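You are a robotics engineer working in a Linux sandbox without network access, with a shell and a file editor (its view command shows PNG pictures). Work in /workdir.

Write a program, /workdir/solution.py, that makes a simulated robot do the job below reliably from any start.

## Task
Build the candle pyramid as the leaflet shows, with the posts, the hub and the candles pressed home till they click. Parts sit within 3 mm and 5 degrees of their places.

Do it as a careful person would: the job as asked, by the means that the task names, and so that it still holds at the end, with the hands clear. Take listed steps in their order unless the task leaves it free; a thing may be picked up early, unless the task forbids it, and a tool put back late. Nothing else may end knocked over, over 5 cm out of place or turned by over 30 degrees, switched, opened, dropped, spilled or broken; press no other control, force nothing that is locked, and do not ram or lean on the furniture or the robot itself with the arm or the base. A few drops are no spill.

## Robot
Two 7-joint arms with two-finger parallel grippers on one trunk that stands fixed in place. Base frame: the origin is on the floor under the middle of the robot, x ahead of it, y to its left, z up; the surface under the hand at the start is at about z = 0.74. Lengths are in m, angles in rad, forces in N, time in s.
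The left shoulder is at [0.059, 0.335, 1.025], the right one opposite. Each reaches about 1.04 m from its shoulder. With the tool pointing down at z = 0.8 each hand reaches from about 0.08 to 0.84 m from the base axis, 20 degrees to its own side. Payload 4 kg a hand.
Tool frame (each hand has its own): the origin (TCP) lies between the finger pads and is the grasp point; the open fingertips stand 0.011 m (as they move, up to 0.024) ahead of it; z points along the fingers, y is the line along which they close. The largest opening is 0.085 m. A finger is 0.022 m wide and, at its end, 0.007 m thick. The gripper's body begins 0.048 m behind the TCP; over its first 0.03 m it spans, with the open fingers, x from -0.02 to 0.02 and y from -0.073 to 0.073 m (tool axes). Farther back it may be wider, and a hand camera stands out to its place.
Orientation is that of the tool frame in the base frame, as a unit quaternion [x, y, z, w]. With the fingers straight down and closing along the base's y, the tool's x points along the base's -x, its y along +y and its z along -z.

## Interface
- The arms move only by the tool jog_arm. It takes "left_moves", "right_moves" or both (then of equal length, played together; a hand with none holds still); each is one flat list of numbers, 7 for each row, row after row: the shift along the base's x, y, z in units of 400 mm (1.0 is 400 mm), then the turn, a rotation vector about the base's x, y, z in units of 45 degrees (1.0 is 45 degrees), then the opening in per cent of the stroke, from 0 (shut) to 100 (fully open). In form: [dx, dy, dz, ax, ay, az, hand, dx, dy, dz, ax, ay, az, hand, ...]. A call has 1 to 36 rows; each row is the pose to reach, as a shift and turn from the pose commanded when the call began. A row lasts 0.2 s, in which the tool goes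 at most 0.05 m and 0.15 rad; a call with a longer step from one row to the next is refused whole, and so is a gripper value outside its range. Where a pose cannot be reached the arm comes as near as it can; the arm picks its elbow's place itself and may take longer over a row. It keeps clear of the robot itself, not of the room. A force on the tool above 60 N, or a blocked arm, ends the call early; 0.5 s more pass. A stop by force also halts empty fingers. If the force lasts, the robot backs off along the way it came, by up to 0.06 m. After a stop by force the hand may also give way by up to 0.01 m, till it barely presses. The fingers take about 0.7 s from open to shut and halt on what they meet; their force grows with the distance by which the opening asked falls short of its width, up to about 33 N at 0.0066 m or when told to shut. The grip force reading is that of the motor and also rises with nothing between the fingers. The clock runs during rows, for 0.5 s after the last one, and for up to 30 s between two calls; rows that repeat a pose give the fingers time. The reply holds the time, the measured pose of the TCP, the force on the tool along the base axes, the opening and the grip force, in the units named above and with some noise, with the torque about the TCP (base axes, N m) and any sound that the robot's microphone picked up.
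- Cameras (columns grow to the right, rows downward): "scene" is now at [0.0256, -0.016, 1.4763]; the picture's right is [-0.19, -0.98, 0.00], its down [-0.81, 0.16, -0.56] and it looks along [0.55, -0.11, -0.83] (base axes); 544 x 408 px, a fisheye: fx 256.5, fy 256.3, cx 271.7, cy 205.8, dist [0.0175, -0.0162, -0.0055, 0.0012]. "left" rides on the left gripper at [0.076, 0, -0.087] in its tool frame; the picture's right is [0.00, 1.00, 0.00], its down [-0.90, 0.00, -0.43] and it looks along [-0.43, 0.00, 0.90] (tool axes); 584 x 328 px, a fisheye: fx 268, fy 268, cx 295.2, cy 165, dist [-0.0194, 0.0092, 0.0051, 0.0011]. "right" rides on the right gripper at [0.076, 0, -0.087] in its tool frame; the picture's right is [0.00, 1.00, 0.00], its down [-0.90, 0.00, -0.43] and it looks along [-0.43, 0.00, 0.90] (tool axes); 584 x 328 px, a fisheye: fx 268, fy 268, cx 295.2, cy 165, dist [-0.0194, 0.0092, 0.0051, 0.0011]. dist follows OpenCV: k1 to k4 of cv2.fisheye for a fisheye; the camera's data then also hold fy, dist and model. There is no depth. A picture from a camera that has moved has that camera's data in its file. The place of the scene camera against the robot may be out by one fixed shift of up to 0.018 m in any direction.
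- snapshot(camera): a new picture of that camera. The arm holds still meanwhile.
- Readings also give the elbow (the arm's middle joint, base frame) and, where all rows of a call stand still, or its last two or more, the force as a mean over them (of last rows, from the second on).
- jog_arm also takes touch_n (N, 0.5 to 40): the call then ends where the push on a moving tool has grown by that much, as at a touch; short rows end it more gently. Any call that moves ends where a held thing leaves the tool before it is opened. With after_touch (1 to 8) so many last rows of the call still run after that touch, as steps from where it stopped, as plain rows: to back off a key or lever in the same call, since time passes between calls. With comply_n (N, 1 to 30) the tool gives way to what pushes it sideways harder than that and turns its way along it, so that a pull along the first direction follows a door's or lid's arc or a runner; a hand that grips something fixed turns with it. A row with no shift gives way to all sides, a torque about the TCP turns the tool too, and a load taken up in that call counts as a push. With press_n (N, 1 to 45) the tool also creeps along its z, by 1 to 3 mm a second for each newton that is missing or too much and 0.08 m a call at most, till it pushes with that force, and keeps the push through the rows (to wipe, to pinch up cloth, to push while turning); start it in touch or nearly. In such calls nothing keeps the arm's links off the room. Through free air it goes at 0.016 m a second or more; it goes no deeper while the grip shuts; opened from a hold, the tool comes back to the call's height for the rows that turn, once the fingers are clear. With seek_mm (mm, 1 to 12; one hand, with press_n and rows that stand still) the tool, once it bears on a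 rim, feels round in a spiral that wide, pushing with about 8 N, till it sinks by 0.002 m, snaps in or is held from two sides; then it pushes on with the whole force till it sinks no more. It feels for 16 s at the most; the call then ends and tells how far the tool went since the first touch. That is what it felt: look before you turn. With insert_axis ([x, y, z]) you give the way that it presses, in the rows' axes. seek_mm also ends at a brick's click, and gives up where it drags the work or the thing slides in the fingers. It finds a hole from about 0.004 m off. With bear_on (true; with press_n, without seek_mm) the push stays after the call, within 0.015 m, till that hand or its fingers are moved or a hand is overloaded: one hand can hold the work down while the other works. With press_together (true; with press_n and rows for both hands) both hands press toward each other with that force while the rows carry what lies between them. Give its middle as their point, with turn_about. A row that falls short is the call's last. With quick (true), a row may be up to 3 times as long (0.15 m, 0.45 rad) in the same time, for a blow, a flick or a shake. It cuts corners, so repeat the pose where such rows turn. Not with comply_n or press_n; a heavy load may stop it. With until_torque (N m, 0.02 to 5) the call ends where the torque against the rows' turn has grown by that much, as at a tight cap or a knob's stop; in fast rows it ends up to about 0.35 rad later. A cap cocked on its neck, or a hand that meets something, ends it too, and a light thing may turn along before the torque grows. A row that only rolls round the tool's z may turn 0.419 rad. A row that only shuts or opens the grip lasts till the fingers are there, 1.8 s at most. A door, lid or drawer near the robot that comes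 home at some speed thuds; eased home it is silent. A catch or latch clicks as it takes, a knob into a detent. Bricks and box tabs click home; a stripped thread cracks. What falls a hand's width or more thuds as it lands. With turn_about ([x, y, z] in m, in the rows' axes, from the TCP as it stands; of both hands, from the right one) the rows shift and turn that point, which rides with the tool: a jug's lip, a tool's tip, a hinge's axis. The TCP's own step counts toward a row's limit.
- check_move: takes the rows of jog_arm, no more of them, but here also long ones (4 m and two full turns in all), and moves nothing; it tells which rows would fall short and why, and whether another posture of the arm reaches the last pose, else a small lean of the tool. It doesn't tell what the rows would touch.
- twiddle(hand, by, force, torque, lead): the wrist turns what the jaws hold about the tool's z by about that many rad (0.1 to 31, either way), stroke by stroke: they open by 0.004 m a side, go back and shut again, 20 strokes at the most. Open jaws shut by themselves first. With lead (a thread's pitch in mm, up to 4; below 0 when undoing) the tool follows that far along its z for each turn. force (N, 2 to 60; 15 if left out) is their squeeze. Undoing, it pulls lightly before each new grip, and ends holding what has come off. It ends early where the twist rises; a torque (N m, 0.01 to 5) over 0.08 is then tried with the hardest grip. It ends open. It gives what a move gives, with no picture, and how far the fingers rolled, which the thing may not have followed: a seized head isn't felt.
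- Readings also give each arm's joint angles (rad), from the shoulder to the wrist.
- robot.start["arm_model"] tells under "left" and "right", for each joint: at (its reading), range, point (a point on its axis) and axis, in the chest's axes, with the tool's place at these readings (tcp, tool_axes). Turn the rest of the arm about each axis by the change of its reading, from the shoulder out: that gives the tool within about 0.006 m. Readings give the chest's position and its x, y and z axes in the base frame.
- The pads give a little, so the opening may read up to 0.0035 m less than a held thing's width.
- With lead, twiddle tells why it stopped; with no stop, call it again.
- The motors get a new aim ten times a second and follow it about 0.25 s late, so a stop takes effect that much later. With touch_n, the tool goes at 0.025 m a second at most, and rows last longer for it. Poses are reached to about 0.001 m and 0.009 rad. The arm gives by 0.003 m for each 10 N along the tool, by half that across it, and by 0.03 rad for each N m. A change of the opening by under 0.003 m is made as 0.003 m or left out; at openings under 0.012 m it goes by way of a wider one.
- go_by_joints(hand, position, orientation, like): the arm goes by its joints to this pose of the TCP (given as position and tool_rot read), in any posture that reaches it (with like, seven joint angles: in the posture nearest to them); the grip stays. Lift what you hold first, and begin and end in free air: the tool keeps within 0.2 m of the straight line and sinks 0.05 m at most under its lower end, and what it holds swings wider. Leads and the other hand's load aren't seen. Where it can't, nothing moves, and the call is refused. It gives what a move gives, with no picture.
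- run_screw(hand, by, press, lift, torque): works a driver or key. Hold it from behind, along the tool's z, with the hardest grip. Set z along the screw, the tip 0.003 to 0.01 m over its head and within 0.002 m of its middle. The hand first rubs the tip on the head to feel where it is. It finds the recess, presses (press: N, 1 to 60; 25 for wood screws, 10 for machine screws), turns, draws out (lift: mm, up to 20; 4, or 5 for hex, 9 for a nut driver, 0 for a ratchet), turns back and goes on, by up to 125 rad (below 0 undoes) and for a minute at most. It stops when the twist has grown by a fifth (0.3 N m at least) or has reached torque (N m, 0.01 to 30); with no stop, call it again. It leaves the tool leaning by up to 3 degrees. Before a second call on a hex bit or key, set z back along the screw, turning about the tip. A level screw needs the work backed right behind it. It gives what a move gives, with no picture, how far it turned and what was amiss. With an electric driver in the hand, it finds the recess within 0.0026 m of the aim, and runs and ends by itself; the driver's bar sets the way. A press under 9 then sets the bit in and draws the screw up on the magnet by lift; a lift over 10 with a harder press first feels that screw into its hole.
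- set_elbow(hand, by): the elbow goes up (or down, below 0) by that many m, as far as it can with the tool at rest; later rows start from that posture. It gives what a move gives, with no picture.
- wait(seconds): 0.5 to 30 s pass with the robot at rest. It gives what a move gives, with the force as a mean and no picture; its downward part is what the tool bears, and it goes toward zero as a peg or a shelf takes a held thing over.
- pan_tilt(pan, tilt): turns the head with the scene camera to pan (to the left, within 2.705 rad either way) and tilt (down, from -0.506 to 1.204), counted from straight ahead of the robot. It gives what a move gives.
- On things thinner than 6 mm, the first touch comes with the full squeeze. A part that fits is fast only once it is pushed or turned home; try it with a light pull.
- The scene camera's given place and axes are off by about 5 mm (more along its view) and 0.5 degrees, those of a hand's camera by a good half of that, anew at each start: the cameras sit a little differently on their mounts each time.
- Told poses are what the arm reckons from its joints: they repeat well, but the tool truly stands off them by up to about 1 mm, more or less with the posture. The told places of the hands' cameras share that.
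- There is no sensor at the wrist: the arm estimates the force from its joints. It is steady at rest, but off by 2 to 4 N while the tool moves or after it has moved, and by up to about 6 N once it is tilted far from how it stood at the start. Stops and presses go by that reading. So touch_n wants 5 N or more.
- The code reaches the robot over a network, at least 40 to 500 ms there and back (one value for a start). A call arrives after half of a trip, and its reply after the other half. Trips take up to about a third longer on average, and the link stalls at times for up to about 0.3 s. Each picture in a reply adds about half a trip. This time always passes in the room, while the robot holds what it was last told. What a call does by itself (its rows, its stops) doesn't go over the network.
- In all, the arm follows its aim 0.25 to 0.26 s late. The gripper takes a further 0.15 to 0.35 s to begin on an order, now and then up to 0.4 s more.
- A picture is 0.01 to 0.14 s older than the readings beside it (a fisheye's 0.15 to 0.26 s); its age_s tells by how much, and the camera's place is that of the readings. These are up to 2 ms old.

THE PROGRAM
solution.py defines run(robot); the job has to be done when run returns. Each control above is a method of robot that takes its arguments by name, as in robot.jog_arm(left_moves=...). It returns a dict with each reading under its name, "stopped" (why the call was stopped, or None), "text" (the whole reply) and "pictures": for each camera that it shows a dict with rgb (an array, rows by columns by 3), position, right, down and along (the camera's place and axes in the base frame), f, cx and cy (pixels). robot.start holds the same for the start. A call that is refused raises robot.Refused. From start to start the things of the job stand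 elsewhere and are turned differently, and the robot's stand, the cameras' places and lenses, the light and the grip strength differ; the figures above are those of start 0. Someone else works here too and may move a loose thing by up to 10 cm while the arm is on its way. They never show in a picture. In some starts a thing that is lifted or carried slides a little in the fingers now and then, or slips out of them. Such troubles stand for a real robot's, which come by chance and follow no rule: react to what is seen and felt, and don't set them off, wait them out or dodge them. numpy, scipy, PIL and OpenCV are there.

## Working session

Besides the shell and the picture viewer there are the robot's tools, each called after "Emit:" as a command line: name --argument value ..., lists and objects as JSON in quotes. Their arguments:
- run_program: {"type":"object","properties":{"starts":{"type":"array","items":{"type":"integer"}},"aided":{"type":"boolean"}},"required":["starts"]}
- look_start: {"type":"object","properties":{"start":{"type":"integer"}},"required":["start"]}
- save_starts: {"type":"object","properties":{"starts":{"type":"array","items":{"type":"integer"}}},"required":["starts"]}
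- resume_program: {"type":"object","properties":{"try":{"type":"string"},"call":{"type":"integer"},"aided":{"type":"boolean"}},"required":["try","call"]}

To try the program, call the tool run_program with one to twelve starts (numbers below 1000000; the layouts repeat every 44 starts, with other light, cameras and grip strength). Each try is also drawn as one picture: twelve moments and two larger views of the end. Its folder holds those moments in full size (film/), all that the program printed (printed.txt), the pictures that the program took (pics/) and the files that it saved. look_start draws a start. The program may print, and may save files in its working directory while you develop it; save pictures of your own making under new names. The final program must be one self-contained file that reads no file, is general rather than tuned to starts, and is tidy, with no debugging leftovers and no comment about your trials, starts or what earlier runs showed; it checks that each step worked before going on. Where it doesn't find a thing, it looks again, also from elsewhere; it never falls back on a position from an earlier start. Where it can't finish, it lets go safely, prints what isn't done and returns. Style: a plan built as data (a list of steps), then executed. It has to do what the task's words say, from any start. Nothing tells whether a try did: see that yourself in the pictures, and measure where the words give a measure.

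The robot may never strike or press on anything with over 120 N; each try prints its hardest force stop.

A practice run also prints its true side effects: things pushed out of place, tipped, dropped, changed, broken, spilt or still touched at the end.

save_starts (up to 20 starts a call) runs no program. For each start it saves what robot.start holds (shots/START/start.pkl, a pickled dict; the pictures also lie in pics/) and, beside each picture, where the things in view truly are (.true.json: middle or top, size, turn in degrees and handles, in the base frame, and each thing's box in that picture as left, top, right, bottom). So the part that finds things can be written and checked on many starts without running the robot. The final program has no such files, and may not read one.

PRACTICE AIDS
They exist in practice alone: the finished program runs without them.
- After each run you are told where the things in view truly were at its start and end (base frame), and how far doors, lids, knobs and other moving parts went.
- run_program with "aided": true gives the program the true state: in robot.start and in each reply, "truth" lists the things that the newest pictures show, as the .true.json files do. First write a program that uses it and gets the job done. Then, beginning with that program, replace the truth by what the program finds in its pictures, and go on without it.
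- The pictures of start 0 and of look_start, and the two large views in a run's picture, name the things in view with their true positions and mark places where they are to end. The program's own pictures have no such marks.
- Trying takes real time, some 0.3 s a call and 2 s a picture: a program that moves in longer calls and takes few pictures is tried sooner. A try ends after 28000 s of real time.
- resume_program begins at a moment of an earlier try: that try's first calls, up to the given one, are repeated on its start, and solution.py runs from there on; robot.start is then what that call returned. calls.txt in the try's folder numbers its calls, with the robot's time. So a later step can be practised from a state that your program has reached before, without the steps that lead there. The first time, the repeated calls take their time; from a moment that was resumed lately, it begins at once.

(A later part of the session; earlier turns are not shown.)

```bash
cd /workdir/dev; cat src/80_work.py
```

```text
# ---------------------------------------------------------------- handling

HOVER = 20 * MM         # a part waits this far over the mouth of its seat
# How far a thing that is in place may be off: sideways, in height (both mm), in tilt and in heading (degrees).
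FOOTING = {"base": (1.5, 0.2, 0.05, 1), "spindle": (0.5, 0.5, 0.15, 5), "hub": (1.5, 1, 0.7, 8),
           "post": (0.5, 0.3, 0.5, 0.1)}
ROCKING = (0.5, 0.5, 1.5, 5)
# The parts that turn, and the angle after which they look the same.
ROTORS = {"spindle": 120 * DEG, "hub": 60 * DEG}
BEAM_PLAY = 3.5 * DEG       # the base lags so far behind a hand that turns it by the beam
SPINDLE_LEAN = 3.3 * DEG    # till the beam holds it
ROD_SHOULDER = 39 * MM      # where the beam, so far over its seat, comes to the thick part of the spindle's rod


def spiral(count, radius):
    """Level offsets that cover a disc evenly, from its middle outward."""
    numbers = np.arange(1, count + 1)
    return list(level(polar(radius * np.sqrt(numbers / count), 2.4 * numbers), 0))


def close_on(scene, move):
    """Goes in from the stand-off and shuts the fingers on the part."""
    hand, goal = move.hand, move.part.pose @ move.grasp
    hand.glide(backed(goal, 0.04))
    hand.play(line(hand.pose, goal, 0.005) + [goal] * 2, touch_n=9)
    if gap(hand.pose, goal)[0] < 4 * MM:
        hand.set_grip(0)
        note("closed", move.part.name, hand.opening * 1000, "of", move.width * 1000)  #DEV
        if max(move.width - 4 * MM, 0.5 * MM) < hand.opening < move.width + 1.5 * MM:
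            return
    let_go(scene, hand, move.opening)
    raise Trouble(f"the fingers missed the {move.part.name}")


def let_go(scene, hand, opening):
    """Opens the fingers and draws them back."""
    if hand.load:
        hand.load.ride_on(None)
    hand.load = None
    hand.set_grip(opening)
    room = scene.room(hand)
    ways = [backed(hand.pose, 0.04), backed(hand.pose, 0.025), shifted(hand.pose, UP * 0.04)]
    away = max(ways, key=lambda pose: min(room.leeway(hand, pose), 3 * MM) - (not hand.reaches(pose)))
    hand.play(line(hand.pose, away, 0.015) + [away] * 2)


def take(scene, move):
    """Picks a part up, after a last look whether it is still there."""
    hand, part, before = move.hand, move.part, move.part.pose
    scene.use(hand)
    hand.grip = move.opening
    scene.travel(hand, backed(before @ move.grasp))
    fit({part: freedom(frame(part.middle), 0.5, 0.2, 0.2, 0.5)}, [hand.look()], scene.bodies, (5, 3, 2))
    report("pre", part, before); dev_truth(part)  #DEV
    if part.seen > 20 and (part.support < 0.5 or gap(before, part.pose)[0] > 3 * MM):
        raise Trouble(f"the {part.name} is not where it was")
    close_on(scene, move)
    error = inverse(hand.pose) @ part.pose @ move.grasp
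    part.ride_on(hand)
    part.local = frame(error[:3, 3] * (1, 0, 1), turn_between(np.eye(4), error) * (0, 1, 0)) @ inverse(move.grasp)
    hand.load = part
    hand.glide(shifted(hand.pose, UP * LIFT), 0.01)


def fit_load(scene, hand, views, play, changes=((0, 0),)):
    """Fits what a hand holds, which can slide and swing between the pads; changes are such starts (mm, degrees)."""
    part, pads = hand.load, hand.pose @ frame(UP * 0.016)
    deviations = np.array([play * MM, 0.4 * MM, play * MM, 0.4 * DEG, 1.3 * play * DEG, 0.5 * DEG])
    poses = [shifted(pads @ spin(swing * DEG, 1) @ inverse(pads) @ part.pose, -UP * slide * MM)
             for slide, swing in changes]
    best_of(part, poses, lambda: fit({part: (pads, deviations)}, views, scene.bodies, (4 * play, 3, 2)))


def look_at_load(scene, hand, doubtful=False):
    """A view past what a hand holds, which is measured in it.

    The hand's own camera hardly tells a slide from a swing, so where the part
    may have moved in the fingers the other hand looks at it too.
    """
    view, part = hand.look(), hand.load
    before = part.pose  #DEV
    fit_load(scene, hand, [view], 1.5)
    report("held", part, before)  #DEV
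    steady = copy.copy(part)
    fit_load(scene, hand, [view], 1.5, product((0, 4, 9), (0, 6, -6, 14, -14)))
    doubtful |= part.merit > steady.merit + 0.12 or steady.support < 0.45
    if doubtful: report("DOUBT", part, steady.pose)  #DEV
    vars(part).update(vars(steady))
    if doubtful:
        with suppress(Trouble):
            views = scene.pictures(scene.other(hand), part, 2, 0.22, earlier=[view], along=hand.pose[:3, 1])
            fit_load(scene, hand, views, 3, product((0, 7, 14), (0, 8, -8, 16, -16, 28, -28)))
            fit_load(scene, hand, [view], 0.8)
            report("SECOND", part, steady.pose)  #DEV
        scene.use(hand)
    dev_truth(part)  #DEV
    view.carried.append(Body("load", part.shape, part.pose))
    return view


def is_loose(scene, body):
    """Whether this is the spindle while no beam holds it."""
    return body.name == "spindle" and not any(beam.carrier for beam in scene.named("beam"))


def remeasure(scene, bodies, views, reaches=(10, 5, 3, 2)):
    """Fits things that are in place."""
    before = [body.pose for body in bodies]  #DEV
    freedoms = {body: freedom(body.pose, *(ROCKING if is_loose(scene, body) else FOOTING[body.name]))
                for body in bodies}
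    fit(freedoms, views, scene.without(views[0].hand.load), reaches)
    if "best_of" not in [f.function for f in __import__("inspect").stack(0)]: [report("host", body, pose) for body, pose in zip(bodies, before)]  #DEV


def riders_turn(scene, rotor, riders, views):
    """How far a rotor has turned, going by the parts on it."""
    found = []
    for angle in sorted(wrap(ROUND), key=abs):
        ghosts = [Body(rider.name, rider.shape, swung(rotor, angle) @ rider.pose) for rider in riders]
        fit(dict.fromkeys(ghosts, freedom(rotor.pose, 1, 1, 0.5, 5)), views, scene.without(*riders), (10, 5, 3, 2))
        turns = [wrap(turn_between(rider.pose, ghost.pose)[2] - angle) for rider, ghost in zip(riders, ghosts)
                 if ghost.seen > 30 and ghost.merit > 0.85]
        found.append((len(turns), angle + np.median(turns or [0])))
        if turns and len(turns) == sum(ghost.seen > 30 for ghost in ghosts):
            break
    if len(found) > 1: note("RIDERS", rotor.name, len(riders), [(n, round(a / DEG)) for n, a in found if n])  #DEV
    return max(found, key=lambda option: option[0])[1]


def track(scene, rotor, views):
    """Measures a rotor, which may have turned, or rocked to another side."""
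    before, period = rotor.pose, ROTORS[rotor.name]
    riders = [body for body in scene.bodies if body.carrier is rotor and body.name not in ROTORS]
    refit = partial(remeasure, scene, [rotor], views)
    if is_loose(scene, rotor):
        upright = placed(spin(heading(before)), before[:3, 3])
        best_of(rotor, [before] + [upright @ frame(rotvec=(*polar(SPINDLE_LEAN, way), 0)) for way in ROUND[::3]], refit)
    angles = [riders_turn(scene, rotor, riders, views)] if riders else np.arange(-period / 2, period / 2, 10 * DEG)
    best_of(rotor, [rotor.pose @ spin(angle) for angle in angles], refit)
    report("track", rotor, before)  #DEV


def turn(scene, move, rotor, angle):
    """Turns the base, or the spindle together with the hub."""
    hand = move.hand
    scene.use(hand)
    hand.grip = move.opening
    scene.travel(hand, backed(move.part.pose @ move.grasp))
    remeasure(scene, [rotor], [hand.look()], (5, 3, 2))
    close_on(scene, move)
    start = move.part.pose @ move.grasp
    try:
        hand.follow([swung(rotor, part) @ start for part in np.linspace(0, angle, int(abs(angle) / 0.06) + 2)])
    finally:
        turned = turn_between(start, hand.pose)[2]
        axle = scene.base if rotor is scene.base else scene.named("spindle")[0]
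        axle.pose = axle.pose @ spin(turned)
        scene.base_turn += turned * (rotor is scene.base)
        let_go(scene, hand, move.opening)
    if rotor is scene.base:
        before = heading(rotor.pose)
        review(scene)
        scene.base_turn += wrap(heading(rotor.pose) - before)
    else:
        track(scene, rotor, scene.pictures(hand, rotor, 2))


def lay_down(scene, move):
    """Lays what a hand holds on the mat, or back where it came from."""
    hand, part = move.hand, move.part
    scene.travel(hand, shifted(move.goal @ inverse(part.local), UP * LIFT))
    look_at_load(scene, hand, was_righted(move))
    end = shifted(move.goal @ inverse(part.local), -UP * MM)
    hand.glide(shifted(end, UP * 8 * MM), 0.01)
    hand.play(line(hand.pose, end, 0.002) + [end] * 2, touch_n=6)
    let_go(scene, hand, move.width + RELEASE)
    part.lost = True


def was_righted(move):
    """Whether a move stands up a round part that had fallen; the slanting grip for that is a loose one."""
    return move.part.name in WAISTS and lean(move.origin) > lean(move.goal) + 15 * DEG


def give_up(scene, move):
    """Frees a hand of its load after a mishap."""
    hand, part = move.hand, move.part
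    with suppress(Trouble):
        hand.set_grip(0)
        if hand.opening > move.width / 2:
            lay_down(scene, move._replace(goal=move.origin))
    if hand.load:
        hand.set_grip(0)
        if hand.opening > move.width / 2:
            hand.play(line(hand.pose, shifted(hand.pose, -UP * 0.25), 0.008), touch_n=6)
        part.pose = shifted(part.pose, UP * (TABLE_Z - part.points()[:, 2].min()))
        let_go(scene, hand, move.opening)
        scene.seek(part, hand, *WIDE_LOOK)


def press_down(hand, forces, depth):
    """Pushes harder and harder till it clicks or till depth() shows that the fingers slide."""
    clicks = hand.clicks
    for force in forces:
        hand.play([hand.pose] * 5, press_n=force, insert_axis=[0, 0, -1])
        note("press", force, depth() * 1000, hand.clicks - clicks)  #DEV
        if hand.clicks > clicks or depth() < -4 * MM:
            break
    hand.play([hand.pose] * 5, press_n=3, insert_axis=[0, 0, -1])


def feel_down(scene, hand, touch, depth):
    """Comes down with shut fingers to a pose or up to a depth under it.  Tells whether they met something."""
    scene.use(hand)
    hand.set_grip(0)
    scene.travel(hand, shifted(touch, UP * HOVER))
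    below = shifted(touch, -UP * depth)
    return bool(hand.play(line(hand.pose, below, 0.002) + [below] * 2, touch_n=6)["stopped"])


def press_on_top(scene, part):
    """Presses a part home with the tips of the shut fingers."""
    room = Room(scene.without(part), TABLE_Z)
    top = carry(part.pose, UP * part.shape.skin[:, 2].max())
    tips = [(abs(pitch) / 5, placed(tool_down(yaw, pitch * DEG), top) @ frame((0, -3 * MM, -TIP_CLOSED)))
            for yaw, pitch in product(ROUND, (0, 6, -6, 12, -12, 20))]
    options = [(cost + hand.effort(pose, shifted(pose, UP * HOVER)), (hand, pose))
               for hand in scene.hands for cost, pose in tips]
    best = cheapest(options, lambda option: room.crowding(option[1], 0))[1]
    if best is None:
        raise Trouble(f"no hand gets at the top of the {part.name}")
    hand, touch = best
    clicks = hand.clicks
    touched = feel_down(scene, hand, touch, 5 * MM)
    if touched and hand.clicks == clicks:
        press_down(hand, (20, 28, 36, 45), lambda: hand.pose[2, 3] - touch[2, 3] + 2 * MM)
    part.clicked = hand.clicks > clicks or (touched and abs(hand.pose[2, 3] - touch[2, 3]) < 4 * MM)
    hand.play(line(hand.pose, shifted(touch, UP * HOVER), 0.015))
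    if not part.clicked:
        part.lost = True
        raise Trouble(f"the {part.name} did not click")


def drag(scene, part):
    """Draws a part that no grip fits toward the open, under the tips of the shut fingers."""
    best = best_drag(scene, part)
    part.lost = True
    if best is None:
        raise Trouble(f"no hand gets at the {part.name}")
    hand, touch, stroke = best
    note("DRAG", part.name, hand.side, show(touch), stroke * 1000)  #DEV
    scene.dragged.append(touch[:3, 3])
    if feel_down(scene, hand, touch, (12 if part.name == "vane" else 6) * MM):
        end = shifted(hand.pose, stroke)
        hand.play([hand.pose] * 3 + line(hand.pose, end, 0.002) + [end] * 2, press_n=4, insert_axis=[0, 0, -1])
        part.pose = shifted(part.pose, stroke / 2)
    hand.glide(shifted(hand.pose, UP * LIFT), 0.008)


def sits_on(pose, seat, name):
    """Whether a part at a pose sits in a seat; one that is still to be pressed home stands a little proud."""
    distance, angle = gap(pose, seat)
    if HOLDS[name].spins is ROUND or name == "beam":
        angle = lean(inverse(seat) @ pose)
    return distance < 4.5 * MM and angle < 7 * DEG


def is_seated(scene, part, views):
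    """Whether the views show a part where it is meant to be, or do not show that place."""
    seen = Body(part.name, part.shape, part.pose)
    fit({seen: freedom(part.pose, 2, 3, 3, 3)}, views, scene.without(part), (8, 5, 3, 2))
    report("CHECK", seen, part.pose); dev_truth(part)  #DEV
    return seen.seen < 30 or (seen.merit > 0.75 and sits_on(seen.pose, part.pose, part.name))


def looks_seated(scene, hand, part):
    """Looks from near by whether a part sits where it should."""
    views = scene.pictures(hand, part, 2)
    for rotor in (part.carrier, part):
        if rotor.name in ROTORS:
            track(scene, rotor, views)
    return is_seated(scene, part, views)


def unseat(scene, part):
    """A part is not in its seat after all; nor then is what rides on it."""
    print(f"The {part.name} is not home yet.")
    for body in [part] + [body for body in scene.bodies if body.rides_on(part)]:
        body.ride_on(None)
        body.lost, body.slack = True, TUMBLED


def view_pyramid(scene):
    """Views of the pyramid from all round; it is sought if it has been moved."""
    base = scene.base
    for radius in (0.15, 0.3, None):
        hand, before = scene.nearer(base), heading(base.pose)
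        views = scene.pictures(hand, base, 4, 0.28, base.middle + UP * 0.08)
        poses = [base.pose @ spin(angle * DEG) for angle in sorted(range(-24, 25, 6), key=abs)]
        best_of(base, poses, partial(remeasure, scene, [base], views))
        note("base", show(base.pose), base.support)  #DEV
        if base.support > (0.5 if radius == 0.15 else 0.3):
            return views
        if radius:
            scene.seek(base, hand, 0.35, radius)
            base.pose = base.pose @ spin(np.pi * (abs(wrap(heading(base.pose) - before)) > np.pi / 2))
    raise Trouble("the base is not to be seen")


def review(scene):
    """Measures the pyramid anew and finds the parts that have left their seats."""
    views = view_pyramid(scene)
    for part in [part for name in HOLDS for part in scene.named(name)]:
        if part.carrier and part.name in ROTORS:
            track(scene, part, views)
        if part.carrier and not is_seated(scene, part, views):
            if not any(looks_seated(scene, hand, part) for hand in scene.hands):
                note("UNSEATED", part.name)  #DEV
                unseat(scene, part)


class Fitting:
    """Brings the part that a hand holds into its seat."""

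    def __init__(self, scene, step, move):
        self.scene, self.step, self.move = scene, step, move
        self.hand, self.part, self.host = move.hand, move.part, scene.named(step.host)[0]
        self.local = inverse(self.host.pose) @ move.goal
        self.guides = [self.host]
        self.nudge = NO_OFFSET      # how far beside the seat the part is tried

    def seat(self):
        return self.host.pose @ self.local

    def over(self, height):
        """The part's pose on its way in, so high over its seat."""
        return shifted(self.seat() @ frame(UP * height), self.nudge)

    def tool(self, height):
        return self.over(height) @ inverse(self.part.local)

    def height(self):
        return (inverse(self.seat()) @ self.part.pose)[2, 3]

    def reconsider(self):
        """Picks seat and heading anew if the part now sits so in the fingers that the hand has no room."""
        hand, hover, room = self.hand, self.step.entry + HOVER, Room(self.scene.without(self.part), TABLE_Z)
        distance, angle = gap(self.part.local, inverse(self.move.grasp))
        if distance < 3 * MM and angle < 3 * DEG:
            return
        for goals in ([self.seat()], goals_of(self.scene, self.step)):
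            poses = [goal @ inverse(self.part.local) for goal in goals]
            pose = best_setting(room, hand, poses, self.move.width, hover)[1]
            if pose is not None:
                self.local = inverse(self.host.pose) @ pose @ self.part.local
                return self.scene.travel(hand, self.tool(hover))
        raise Trouble(f"the {self.part.name} has slid too far in the fingers")

    def aim(self, doubtful):
        """Measures the seat and the part anew and ends just over the mouth."""
        scene, hand, entry = self.scene, self.hand, self.step.entry
        room, views = scene.room(hand), []
        high = self.tool(entry + HOVER)
        sides = [high @ frame((0, side * self.step.aside, 0)) for side in (1, -1) if self.step.aside]
        for pose in [pose for pose in sides if hand.can_follow([pose]) and room.leeway(hand, pose) > 8 * MM] or [high]:
            hand.glide(pose)
            views.append(look_at_load(scene, hand, doubtful and not views))
        remeasure(scene, self.guides, views)
        if self.host.support < 0.3 and self.host.seen > 30:
            raise Trouble(f"the {self.host.name} is not where it was")
        self.reconsider()
        hand.glide(self.tool(entry + HOVER))
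        hand.glide(self.tool(entry + 7 * MM))
        remeasure(scene, self.guides, views + [look_at_load(scene, hand)], (5, 3, 2))

    def way(self, start, end, step):
        """Tool poses from one height over the seat to another."""
        return [self.tool(height) for height in np.linspace(start, end, min(int(abs(end - start) / step) + 1, 36))]

    def lower(self, height):
        """Goes down from a height till the part touches."""
        hand = self.hand
        for _ in range(2):
            hand.glide(self.tool(height))
        hand.play(self.way(height, -7 * MM, 2 * MM), touch_n=6)
        note("TOUCH", self.part.name, tuple((self.nudge[:2] * 1000).round(1).tolist()), diff(self.seat(), self.part.pose))  #DEV
        if hand.opening < self.move.width / 2:
            raise Trouble(f"the {self.part.name} has left the fingers")

    def insert(self):
        """Tries the seat, and then places around it, till the part goes in."""
        entry, doubtful = self.step.entry, was_righted(self.move)
        for attempt, nudge in enumerate([NO_OFFSET] * 3 + spiral(4, 1.5 * MM) + spiral(8, 3.5 * MM)[1:]):
            self.nudge = nudge
            self.aim(doubtful)
            self.lower(entry + 4 * MM)
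            passed_by = self.height() < -6 * MM
            if not passed_by and self.height() < min(max(entry / 2, entry - 6 * MM), 10 * MM):
                return
            doubtful = passed_by or attempt == 1
            self.hand.follow(self.way(self.height() + 2 * MM, entry + HOVER, 4 * MM))
        raise Trouble(f"the {self.part.name} does not go into its seat")

    def run(self):
        scene, hand, part = self.scene, self.hand, self.part
        scene.travel(hand, self.tool(self.step.entry + HOVER))
        clicks = hand.clicks
        self.insert()
        if self.step.clicks and hand.clicks == clicks:
            press_down(hand, (12, 17, 22, 27), self.height)
        part.pose = self.seat()
        let_go(scene, hand, self.move.width + RELEASE)
        part.clicked = hand.clicks > clicks
        part.ride_on(self.host)
        self.check()

    def check(self):
        scene, part = self.scene, self.part
        if not any(looks_seated(scene, self.hand, part) for _ in range(2)) or part.clicked != self.step.clicks:
            note("UNSEATED", part.name)  #DEV
            unseat(scene, part)


class Threading(Fitting):
    """The beam goes over the tip of the leaning spindle, draws it upright, and then goes onto the posts."""

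    def __init__(self, scene, step, move):
        super().__init__(scene, step, move)
        self.spindle, self.posts = scene.named("spindle")[0], scene.named("post")
        self.guides += [self.spindle] + self.posts
        self.sockets = [post.local for post in self.posts]
        self.beside = NO_OFFSET     # how far beside the rod the beam is tried

    def seat(self):
        one, other = (carry(post.pose, UP * 0.155) for post in self.posts)
        pose = super().seat()
        along = np.arctan2(other[1] - one[1], other[0] - one[0])
        return placed(spin(wrap(along - heading(pose), np.pi)) @ pose, (*(one + other)[:2] / 2, pose[2, 3]))

    def over(self, height):
        pose = super().over(height)
        rod = carry(self.spindle.pose, UP * min(pose[2, 3] + 6 * MM - self.spindle.pose[2, 3], 0.2))
        aside = (rod - self.seat()[:3, 3]) * (1, 1, 0) + self.beside
        return shifted(pose, aside * np.interp(height, (22 * MM, 34 * MM), (0, 1)))

    def forget_posts(self):
        """The posts stand fast, so what was measured of them holds for one attempt only."""
        for post, socket in zip(self.posts, self.sockets):
            post.local = socket

    def aim(self, doubtful):
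        self.forget_posts()
        super().aim(doubtful)

    def insert(self):
        try:
            super().insert()
        finally:
            self.forget_posts()

    def lower(self, height):
        """Where the beam catches on the shoulder of the rod, it is lifted a little and tried close by."""
        for beside in [NO_OFFSET] + spiral(14, 2.3 * MM)[1:] + [NO_OFFSET]:
            self.beside = beside
            super().lower(height)
            height = self.height() + 4 * MM
            if abs(self.height() - ROD_SHOULDER) > 4.5 * MM:
                break
            self.hand.glide(self.tool(height))

    def check(self):
        self.spindle.pose = placed(spin(heading(self.spindle.pose)), self.spindle.pose[:3, 3])
        super().check()
```

```bash
cd /workdir/dev; cat src/90_plan.py; cat sim.py; grep -n "def inset" -A8 src/*.py
```

```text
# ---------------------------------------------------------------- the plan

# A part goes into one of the seats on its host.  From entry above the seat it is in the way in; the hand looks
# from aside where the part hides the seat.
Step = namedtuple("Step", "part host seats entry aside clicks fitting")


def step(part, host, places, z, entry, aside=0, clicks=False, fitting=Fitting):
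    seats = [frame(np.append(place, z) * MM) @ spin(np.arctan2(place[1], place[0])) for place in places]
    return Step(part, host, seats, entry * MM, aside * MM, clicks, fitting)


CENTRE = [(0, 0)]
PLAN = [
    step("spindle", "base", CENTRE, 8, entry=16),
    *[step(figure, "spindle", RING_SEATS, STAGE_TOP, entry=7) for figure in ("tree", "tree", "snowman")],
    *[step("post", "base", POST_SEATS, 11, entry=13, clicks=True)] * 2,
    step("beam", "base", CENTRE, 159, entry=53, aside=35, fitting=Threading),
    *[step("candle", "base", CUP_SEATS, 25.5, entry=12.5, clicks=True)] * 4,
    step("hub", "spindle", CENTRE, 190.5, entry=13, aside=55, clicks=True),
    *[step("vane", "hub", polar(VANE_RADIUS, np.arange(6) * 60 * DEG), HUB_TOP, entry=14, aside=25)] * 6,
]


def open_steps(scene):
    """The steps of the plan that are not done."""
    seated = Counter(body.name for body in scene.bodies if body.carrier)
    return [step for i, step in enumerate(PLAN) if sum(s.part == step.part for s in PLAN[:i]) >= seated[step.part]]


def goals_of(scene, step):
    """The poses in which a step's part may end."""
    host = scene.named(step.host)[0]
    taken = [body.pose[:3, 3] for body in scene.bodies if body.carrier is host]
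    seats = [host.pose @ seat for seat in step.seats]
    return [seat @ spin(angle) for seat in seats if all(norm(seat[:3, 3] - place) > 8 * MM for place in taken)
            for angle in HOLDS[step.part].spins]


def direct_move(scene, step, parts):
    return best_move(scene, parts, HOLDS[step.part], goals_of(scene, step), step.entry + HOVER)


def turn_toward(scene, rotor, angle):
    """Turns a rotor by an angle, or by as much of it as one hand can.  Tells whether any hand could."""
    for part in (angle, angle * 2 / 3, angle / 2, angle / 3):
        if move := best_turn(scene, rotor, part):
            note("TURN", move.cost, move.part.name, move.hand.side, part / DEG, "of", angle / DEG)  #DEV
            turn(scene, move, rotor, part)
            return True
    return False


def turn_base_back(scene):
    """Turns the base toward the heading that it had.  Tells whether there was anything to do."""
    angle = scene.base_turn + np.sign(scene.base_turn) * BEAM_PLAY
    return abs(scene.base_turn) > 10 * DEG and turn_toward(scene, scene.base, -angle)


def helpful_turns(scene, step, parts, cost):
    """The angles by which the host is worth turning to make a step easier, the best first."""
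    host, options = scene.named(step.host)[0], []
    bother = 1.5 if host.name in ROTORS else 4
    if len(step.seats) == 1 or step.part == "post" or cost < bother + 3.5:
        return []
    pose = host.pose
    for angle in np.array([-120, -90, -60, -30, 30, 60, 90, 120]) * DEG:
        host.pose = pose @ spin(angle)
        move = direct_move(scene, step, parts)
        if move and move.cost + bother + 0.5 * abs(angle) < cost:
            options.append((move.cost + 0.5 * abs(angle), angle))
    host.pose = pose
    return [angle for _, angle in sorted(options)]


def fitting_grips(scene, step):
    """The hands and grips that get a step's part into a seat that stands still."""
    if step.host in ROTORS and len(step.seats) > 1:
        return None
    room, goals, hover = Room(scene.bodies, TABLE_Z), goals_of(scene, step), step.entry + HOVER
    return [(hand, grip) for hand, grip in product(scene.hands, HOLDS[step.part].grips)
            if np.isfinite(best_setting(room, hand, [goal @ grip.end for goal in goals], grip.width, hover)[0])]


def transfer(scene, move, deliver):
    """Takes a part and delivers it, if the hand has had a close look at it; else it takes that look."""
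    part = move.part
    if move.hand not in part.witnesses:
        return scene.examine(part, move.hand)
    try:
        take(scene, move)
        deliver()
    except Trouble:
        part.lost = part.carrier in (None, move.hand)
        scene.letdowns.update([(move.hand, id(move.grip)), (move.hand, part)])
        if move.hand.load:
            give_up(scene, move)
        raise


def detour(scene, parts, wanted=None):
    """Lays one of the parts down where and how it is easier to take."""
    move = best_detour(scene, parts, wanted)
    if move is None:
        part = parts[0]
        return drag(scene, part) if part.witnesses else scene.examine(part, scene.nearer(part))
    note("DETOUR", move.cost, move.hand.side, move.width * 1000, show(move.part.pose), show(move.goal))  #DEV
    transfer(scene, move, lambda: lay_down(scene, move))


def make_room(scene, cleared):
    """Moves a vane that the finished pyramid would keep the hands from.  Tells whether there is none."""
    for vane in scene.named("vane"):
        if vane not in cleared and norm(vane.pose[:2, 3] - scene.base.pose[:2, 3]) < SWEEP + 0.12:
            if not vane.witnesses:
                scene.examine(vane, scene.nearer(vane))
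                return False
            if taking_cost(foreseen(scene), vane) > taking_cost(scene, vane) + 7:
                detour(scene, [vane])
                cleared += [vane] * vane.lost
                return False
            cleared.append(vane)
    return True


def advance(scene, step):
    """Does the next thing that a step needs."""
    host = scene.named(step.host)[0]
    parts = [part for part in scene.named(step.part) if part.carrier is None]
    if not parts:
        scene.search()
        if all(part.carrier for part in scene.named(step.part)):
            raise Trouble(f"no {step.part} is to be seen")
        return
    if step.part == "hub" and turn_base_back(scene):
        return
    for part, goal in product(parts, goals_of(scene, step)):
        if sits_on(part.pose, goal, part.name):
            if step.clicks and not part.clicked:
                press_on_top(scene, part)
            note("SITS", part.name, diff(goal, part.pose))  #DEV
            return part.ride_on(host)
    move = direct_move(scene, step, parts)
    note("PLAN", step.part, *([move.cost, move.hand.side, show(move.part.pose @ move.grasp), show(move.goal @ move.grasp), move.opening * 1000] if move else []))  #DEV
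    angles = helpful_turns(scene, step, parts, move.cost if move else np.inf)
    if any(turn_toward(scene, host, angle) for angle in angles):
        return
    if move:
        transfer(scene, move, step.fitting(scene, step, move).run)
    else:
        detour(scene, parts, fitting_grips(scene, step))


def persist(scene, action):
    """Repeats an action till it tells that it is done; after each mishap things are looked at again."""
    mishaps, shaken = 0, False
    for _ in range(30):
        try:
            if shaken:
                shaken = False
                review(scene)
            while lost := [body for body in scene.bodies if body.lost]:
                scene.examine(lost[0], scene.nearer(lost[0]))
            if action():
                return
        except Trouble as trouble:
            print("Mishap:", trouble)
            note("TROUBLE", trouble)  #DEV
            mishaps, shaken = mishaps + 1, True
            if mishaps > 9:
                raise
    raise Trouble("it does not get on")


def next_step(scene, left):
    """Works on the first open step.  Tells whether fewer than so many are left."""
    if len(open_steps(scene)) >= left:
        advance(scene, open_steps(scene)[0])
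    return len(open_steps(scene)) < left


def build(scene):
    scene.discover()
    with suppress(Trouble):
        persist(scene, partial(make_room, scene, []))
    for _ in range(3):
        for _ in PLAN:
            if left := len(open_steps(scene)):
                persist(scene, lambda: next_step(scene, left))
        persist(scene, lambda: review(scene) or True)
        dev_final()  #DEV
        if not open_steps(scene):
            print(f"All parts are in place; {sum(hand.clicks for hand in scene.hands)} clicks were heard.")
            return


def run(robot):
    scene = Scene(robot)
    try:
        build(scene)
    except Trouble as trouble:
        print("Stopped:", trouble)
    finally:
        dev_save()  #DEV
        for hand in scene.hands:
            with suppress(Trouble):
                scene.park(hand)
        if open_steps(scene):
            print("Not in place:", ", ".join(step.part for step in open_steps(scene)))

# kinematic rehearsal on detected scenes: vision is stubbed
from lib import *
import lib, traceback
from scipy.spatial.transform import Rotation as R
class Mock:
    class Refused(Exception): pass
    def __init__(s):
        s.start=pickle.load(open(f'/workdir/shots/0/start.pkl','rb')); s.st={k:v for k,v in s.start.items() if k not in('pictures','arm_model')}; s.st['text']=''; s.brink=[]; s.calls=0; s.width=0; s.pics=0
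    def jog_arm(s,left_moves=None,right_moves=None,**k):
        s.calls+=1; s.st['stopped']=None; s.st['text']='heard: snap' if k.get('press_n',0)>10 else ''
        for side,m in (('left',left_moves),('right',right_moves)):
            if m is None: continue
            m=np.reshape(m,(-1,7)); assert len(m)<=36
            p0=np.array(s.st[side+'_position']); R0=R.from_quat(s.st[side+'_tool_rot']); pl,Rl=p0,R0; h=s.scene.hands[side=='right']
            for r in m:
                p=p0+r[:3]*.4; Q=R.from_rotvec(r[3:6]*np.pi/4)*R0
                assert np.linalg.norm(p-pl)<=.05 and (Q*Rl.inv()).magnitude()<=.15,(np.linalg.norm(p-pl),(Q*Rl.inv()).magnitude()); pl,Rl=p,Q
                T=frame(p,Q.as_rotvec()); _,el,_,ro=h.posture(T); q=list(s.st[side+'_joint angles']); last=np.pi-h.sign*q[6]
                if h.load: s.brink[-1]=min(s.brink[-1],(round(inset(s.scene.table,carry(T@h.load.local,h.load.shape.middle))*1000),h.load.name[:2]))
                if not h.reaches(T): note('UNREACHABLE',show(T),h.posture(T)[0::2])
                ro=np.clip(last+wrap(ro-last),.2,6.08); q[6]=(np.pi-ro)*h.sign; s.st[side+'_joint angles']=q
            if k.get('touch_n')==6 and h.load and s.fitting: p=p+UP*0.007
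            if k.get('touch_n')==6 and not h.load: p=p+UP*0.005; s.st['stopped']='touch'
            s.st[side+'_position']=p; s.st[side+'_tool_rot']=Q.as_quat(); s.st[side+'_elbow']=el; s.st[side+'_opening']=max(m[-1,6]*.00085,s.width); s.st['time']+=len(m)*.2+.7
        return dict(s.st)
    def go_by_joints(s,hand,position,orientation,like):
        s.st[hand+'_position']=position; s.st[hand+'_tool_rot']=orientation; s.st[hand+'_joint angles']=like; return dict(s.st)
    def set_elbow(s,**k): return dict(s.st)
class FV:
    def __init__(s,h): s.hand=h; s.pose=h.pose@CAMERA_IN_TOOL; s.carried=[]; M.pics+=1
def fake_fit(fr,*a,**k):
    for b in fr: b.support=.8; b.contrast=.5; b.seen=100
lib.dev_truth=lambda p:0; lib.fit=fake_fit; Hand.look=lambda h:FV(h); lib.dev_state=lambda *a:0; lib.dev_save=lambda:0; lib.report=lambda *a:0; lib.track=lambda *a:0; lib.dev_final=lambda:0
_c=lib.close_on
def close(scene,move): M.brink.append((999,'')); M.width=move.width; M.fitting=True; _c(scene,move)
lib.close_on=close
_l=lib.lay_down
def lay(scene,move): M.fitting=False; _l(scene,move)
lib.lay_down=lay
def examine(s,part,hand):
    part.witnesses=[hand] if part.lost else part.witnesses+[hand]
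    s.pictures(hand,part,3)
    if part.name=='vane' and not M.fitting and part is M.last:
        roll=np.degrees(np.arctan2(part.pose[2,1],part.pose[2,2])); K=KINDS['vane']; r=K.rests[0] if -42<roll<25 else K.rests[1] if -132<roll<=-42 else K.rests[2] if abs(roll)>140 else K.falls[1]
        part.pose=frame((*part.pose[:2,3],TABLE_Z))@spin(heading(part.pose))@r.pose; M.fitting=True
    part.lost=False
Scene.examine=examine
_g=lib.let_go
def lg(scene,hand,o): M.last=hand.load; _g(scene,hand,o)
lib.let_go=lg
_d=lib.detour
def det(scene,parts,*a):
    pickle.dump(([(b.name,b.pose,b.carrier.name if b.carrier else None) for b in scene.bodies],scene.table),open(f'/tmp/det{M.n}_{M.k}.pkl','wb')); M.k+=1
    if M.k>12: raise SystemExit
    _d(scene,parts,*a)
lib.detour=det
def rehearse(n,seed=0,bx=0,byaw=0):
    global M
    M=Mock(); M.n=n; M.k=0; M.fitting=True; M.last=None; B,tb,_=pickle.load(open(f'scenes/{n}.pkl','rb')); DEV['out']=open(f'/tmp/sim{n}.txt','w'); t0=time.time()
    def discover(s):
        M.scene=s
        for h in s.hands: h.straighten()
        s.bodies=[Body(a,KINDS[a].shape,b) for a,b in B]; s.table=tb; s.floor=TABLE_Z
        if seed:
            g=np.random.default_rng(seed); b=s.named('base')[0]; b.pose=b.pose@spin(g.uniform(0,3.14))
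            for b in s.named('spindle')+s.named('hub'): b.pose=b.pose@spin(g.uniform(0,6.28))
        if bx:
            b=s.named('base')[0]; b.pose=frame((bx/1000,b.pose[1,3],TABLE_Z))@spin(byaw*DEG)
        for h in s.hands[::-1]: s.pictures(h,s.named('base')[0],4,.21)
    Scene.discover=discover
    try: run(M)
    except SystemExit: pass
    except Exception: traceback.print_exc()
    DEV['out'].close(); out=[]
    for l in open(f'/tmp/sim{n}.txt'):
        w=l.split()
        if w[1]=='PLAN': out.append(w[2][:2]+(f"{float(w[3]):.0f}{w[4][0]}" if len(w)>3 else '-'))
        elif w[1] in('TURN','DETOUR'): out.append(w[1]+f"{float(w[2]):.0f}"+(f"({w[3][:2]}{w[4][0]}{float(w[5]):.0f})" if w[1]=='TURN' else ''))
        elif w[1]=='TROUBLE': out.append('['+' '.join(w[2:])+']')
        elif w[1]=='UNREACHABLE' and out[-1:]!=['UNR']: out.append('UNR')
    print(n,' '.join(x for i,x in enumerate(out) if not(x[:2]=='va' and out[i+1:i+2]==[x] and 0)),f"| t={M.st['time']:.0f} calls={M.calls} pics={M.pics} cpu={time.time()-t0:.0f}",'BRINK',[b for b in M.brink if b[0]<80],flush=True)
if __name__=='__main__':
    for a in sys.argv[1:]: rehearse(*map(int,a.split(':')))
src/65_find.py:211:def inset(polygon, point):
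src/65_find.py-212-    """How far inside a polygon a point lies."""
src/65_find.py-213-    return cv2.pointPolygonTest(polygon.astype(np.float32), (float(point[0]), float(point[1])), True)
src/65_find.py-214-
src/65_find.py-215-
```

```bash
cd /workdir; ls runs | tail -14; d=$(ls -d runs/*031*40* runs/031*/*40* 2>/dev/null | head -1); echo $d; ls $d; tail -5 $d/printed.txt; wc -l $d/calls.txt; cat dev/logs.py; cat dev/sum.sh; sed -n 1,400p dev/src/50_hand.py
```

```text
030_start58
030_start59
030_start60
030_start64
031_start34
031_start35
031_start36
031_start37
031_start38
031_start39
031_start40
031_start41
031_start42
031_start43
runs/031_start40
calls.txt
film
film.png
pics
printed.txt
solution.py
Mishap: the vane was not to be seen where it had been
Mishap: the vane was not to be seen where it had been
Mishap: no hand gets at the vane
Stopped: no hand gets at the vane
Not in place: vane
1433 runs/031_start40/calls.txt
from lib import *
import glob
def shape_of(name,cache={}):
    if name not in cache:
        f=globals().get(name.replace(' ','_')+'_shape'); cache[name]=(KINDS[name].shape if 'KINDS' in globals() and name in KINDS else f() if f and name!='rack' else None)
    return cache[name]
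def load(run):
    d=run if os.path.isdir(str(run)) else glob.glob(f'/workdir/runs/{int(run):03d}_*')[0]
    L=pickle.load(open(d+'/log.pkl','rb'))
    for p in L:
        if p['rgb'].ndim<3: p['rgb']=cv2.imdecode(p['rgb'],1)
    return L
class H:
    def __init__(s,m): s.mount_error=m
def view_of(p,hand=None):
    v=View(p,hand or H(p.get('mount',np.eye(4))),[Body('f',finger_shape(round(p['opening']/MM)),p['tool'])]); v.pic=p; return v
def bodies_of(p): return [Body(n,shape_of(n),P) for n,P in p.get('bodies',[]) if shape_of(n)]
if __name__=='__main__':
    # logs.py run scale idx[:name|:full] ...
    L=load(sys.argv[1]); ims=[]
    if len(sys.argv)==2: print([(i,p['hand'][0],p['tag']) for i,p in enumerate(L)]); sys.exit()
    for a in sys.argv[3:]:
        i,*n=a.split(':'); p=L[int(i)]; v=view_of(p); B=bodies_of(p); sc=float(sys.argv[2])
        if n and n[0]=='raw': box=[int(x) for x in n[1].split(',')] if len(n)>1 else (0,0,584,328); im=cv2.resize(p['rgb'][box[1]:box[3],box[0]:box[2],::-1],None,fx=sc,fy=sc,interpolation=cv2.INTER_CUBIC)
        else: im=draw(v,[b for b in B if not n or n[0]=='all' or b.name in n[0].split(',')],B,scale=sc,box=[int(x) for x in n[1].split(',')] if len(n)>1 else None if n else (0,0,584,328))
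        cv2.putText(im,f"{i} {p['tag']}",(3,12),0,0.45,(0,255,255),1); ims.append(im)
    sheet(ims,'/workdir/v/a.png',1760)
#!/bin/bash
# summary of the notable events of runs
for d in "$@"; do echo "== $d"; cat $d/printed.txt | head -12
grep -E "NARROW|DRAG|GIVEN|TROUBLE|SECOND|UNSEATED|SITS|TURN|DETOUR|RIDERS|locate|FINAL|left the tool|force stop" $d/notes.txt | cut -c1-250
echo touches: $(grep TOUCH $d/notes.txt | sed -E 's/.*TOUCH ([a-z]{2})[a-z]* \([^)]*\) \[ *[^ ]+ +[^ ]+ +([^] ]+) *\].*/\1\2/')
echo presses: $(grep "press " $d/notes.txt | grep -v mv | awk '$5>0{print $3}')
echo weak: $(grep -E "CHECK" $d/notes.txt | sed -E 's/.*CHECK ([a-z]+).*sup /\1 /' | awk '$2+$3<0.85 && $4>=30 {print $1":"$2+$3"/"$4}')
done
# ---------------------------------------------------------------- arms

UPPER_ARM, FOREARM, WRIST_TO_TCP, FULL_REACH = 0.42, 0.314, 0.3095, 0.72
SHOULDER = np.array([0.059, 0.335, 0])     # the left one, from the chest
CAMERA_IN_TOOL = frame((0.075, 0, -0.086), (-0.349, -0.349, 1.542))


def wrist_of(pose):
    return pose[:3, 3] - pose[:3, 2] * WRIST_TO_TCP


def line(start, end, step=0.04, turn_step=0.12, winding=0):
    """Poses from start to end; the tool's heading makes so many extra full turns on the way."""
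    def split(pose):
        tilt = np.cross(-UP, pose[:3, 2])
        tilt = unit(tilt) * np.arctan2(norm(tilt), -pose[2, 2])
        return tilt, heading(frame(rotvec=-tilt) @ pose @ spin(np.pi, 1))
    (tilt0, yaw0), (tilt1, yaw1) = split(start), split(end)
    shift, yaw = end[:3, 3] - start[:3, 3], wrap(yaw1 - yaw0) + 2 * np.pi * winding
    count = int(np.ceil(max(norm(shift) / step, (abs(yaw) + norm(tilt1 - tilt0)) / turn_step, 1)))
    return [frame(start[:3, 3] + shift * t, tilt0 + (tilt1 - tilt0) * t) @ tool_down(yaw0 + yaw * t)
            for t in np.arange(1, count + 1) / count]


class Hand:
    """One arm with its gripper and its camera."""

    def __init__(self, robot, side):
        self.robot, self.side = robot, side
        self.sign = 1 if side == "left" else -1
        self.shoulder = robot.start["chest position"] + SHOULDER * (1, self.sign, 1)
        self.home = placed(tool_down(self.sign * 60 * DEG), (0.36, self.sign * 0.56, 1.1))
        self.mount_error = np.eye(4)
        self.grip = FULL_OPENING
        self.load = None
        self.clicks = 0
        self.stuck = False      # a joint has come to its end
        self.read(robot.start)

    def read(self, reply):
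        def mine(name):
            return np.array(reply[f"{self.side}_{name}"])
        self.pose = frame(mine("position"), Rotation.from_quat(mine("tool_rot")).as_rotvec())
        self.opening = float(mine("opening"))
        self.force = mine("ft_force")  #DEV
        self.joints, self.elbow = mine("joint angles"), mine("elbow")
        self.flipped = self.joints[5] < -0.2    # the wrist is bent the other way round
        self.roll = self.posture(self.pose)[3] if self.flipped else np.pi - self.sign * self.joints[6]
        heard = reply["text"].partition("heard")[2]
        self.clicks += "snap" in heard or "click" in heard
        return reply

    def fingers(self):
        return Body("fingers", finger_shape(round(self.opening / MM)), self.pose)

    def limbs(self):
        wrist = wrist_of(self.pose)
        toward = Rotation.align_vectors([self.elbow - wrist], [UP])[0].as_rotvec()
        forearm = Body("arm", forearm_shape(), frame(wrist, toward))
        return [self.fingers(), Body("wrist", wrist_shape(), self.pose), forearm]

    def imagined(self, pose, opening, load=None):
        """This hand as it would be at another pose."""
        ghost = copy.copy(self)
        ghost.pose, ghost.roll, ghost.load = pose, self.posture(pose)[3], load
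        ghost.grip = ghost.opening = opening
        return ghost

    def rows(self, poses):
        return [float(number) for pose in poses
                for number in (*(pose[:3, 3] - self.pose[:3, 3]) / 0.4, *turn_between(self.pose, pose) / (45 * DEG),
                               np.clip(100 * self.grip / FULL_OPENING, 0, 100))]

    def call(self, control, **arguments):
        try:
            return self.read(control(**arguments))
        except self.robot.Refused as refusal:
            raise Trouble(f"the {self.side} arm refused: {refusal}") from None

    def play(self, poses, **options):
        reply = self.call(self.robot.jog_arm, **{f"{self.side}_moves": self.rows(poses)}, **options)
        dev_move(self, poses, options, reply)  #DEV
        return reply

    def follow(self, poses, **options):
        """Goes through the poses and comes to rest at the last."""
        poses = list(poses) + [poses[-1]] * 2
        while poses:
            some, poses = poses[:24], poses[24:]
            stopped = self.play(some, **options)["stopped"]
            distance, angle = gap(self.pose, some[-1])
            if stopped or distance > 6 * MM or angle > 2.5 * DEG:
                self.stuck = not stopped
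                raise Trouble(f"the {self.side} hand did not get there ({stopped or 'out of reach'})")

    def glide(self, pose, step=0.02, **options):
        self.follow(line(self.pose, pose, step), **options)

        self.grip = opening
        self.play([self.pose] * 2)

    def straighten(self):
        """Goes home from high in the air, into the posture that the reach is reckoned for."""
        high, self.stuck = self.home[:3, 3] + UP * 0.03, False
        like = [-0.64, 0.2, 0, 1.4, 0, 1.5, self.sign * (np.pi - self.posture(self.home)[3])]
        for share in (0, 0.3, 0.6):
            start = self.pose[:3, 3] + (high - self.pose[:3, 3]) * (share, share, 1)
            self.play(line(self.pose, placed(self.pose, start), 0.03))
            with suppress(Trouble):
                return self.call(self.robot.go_by_joints, hand=self.side, position=high.tolist(), like=like,
                                 orientation=Rotation.from_matrix(self.home[:3, :3]).as_quat().tolist())
        raise Trouble(f"the {self.side} arm finds no way home")

    def raise_elbow(self):
        sag = self.posture(self.pose)[1][2] - self.elbow[2]
        if sag > 0.02:
            self.call(self.robot.set_elbow, hand=self.side, by=float(sag))
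            note("elbow", sag, self.posture(self.pose)[1][2] - self.elbow[2])  #DEV

    def look(self):
        reply = self.robot.snapshot(camera=self.side)
        DEV["truth"] = reply.get("truth")  #DEV
        picture = reply["pictures"][self.side]
        view = View(picture, self, [self.fingers()])
        dev_view(view, picture)  #DEV
        return view

    def posture(self, pose):
        """With the elbow up: the arm's stretch, the elbow, the wrist's bend and its roll (0 to a full turn)."""
        wrist = wrist_of(pose)
        stretch, way = norm(wrist - self.shoulder), unit(wrist - self.shoulder)
        cosine = np.clip((UPPER_ARM ** 2 + stretch ** 2 - FOREARM ** 2) / (2 * UPPER_ARM * stretch), -1, 1)
        elbow = self.shoulder + UPPER_ARM * (cosine * way + np.sqrt(1 - cosine ** 2) * unit(UP - way * way[2]))
        x, y, z = unit(wrist - elbow) @ pose[:3, :3]
        return stretch, elbow, np.arccos(z), np.arctan2(-y, -x) % (2 * np.pi)

    def strain(self, pose):
        """How near a pose is to the arm's limits; 1 or more is out of reach."""
        stretch, _, bend, roll = self.posture(pose)
        ahead, across, _ = wrist_of(pose) - self.shoulder * (1, -1, 1)      # from the other shoulder
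        margins = ((FULL_REACH - stretch) / 0.08, (stretch - 0.31) / 0.06,
                   (ahead - 0.05) / 0.1, (np.hypot(ahead, across) - 0.15) / 0.06,
                   (1.98 - bend) / 0.25, (bend - 0.3) / 0.3, (min(roll, 2 * np.pi - roll) - 0.4) / 0.5)
        return max(1 - min(margins), 0)

    def effort(self, pose, *others):
        """A cost for working at a pose and at others close by."""
        strain = self.strain(pose) if pose[2, 2] < -0.25 else 1
        strain = max(strain, *map(self.strain, others)) if strain < 1 else 1
        if strain >= 1:
            return np.inf
        return (4 * strain ** 2 + 0.5 * np.arccos(np.clip(-pose[2, 2], -1, 1)) + norm(pose[:2, 3] - self.shoulder[:2])
                + 0.1 * abs(self.posture(pose)[3] - np.pi))

    def reaches(self, pose):
        stretch, _, bend, _ = self.posture(pose)
        return 0.29 < stretch < FULL_REACH + 8 * MM and 0.22 < bend < 2.02

    def can_follow(self, poses):
        """Whether the arm reaches the poses without winding its wrist to the stop."""
        rolls = np.unwrap([self.roll] + [self.posture(pose)[3] for pose in [self.pose] + poses])[1:]
        wound = np.abs(rolls - np.pi)
        return wound.max() < max(np.pi - 0.3, wound[0] + 0.05) and wound[-1] < np.pi and all(map(self.reaches, poses))
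```

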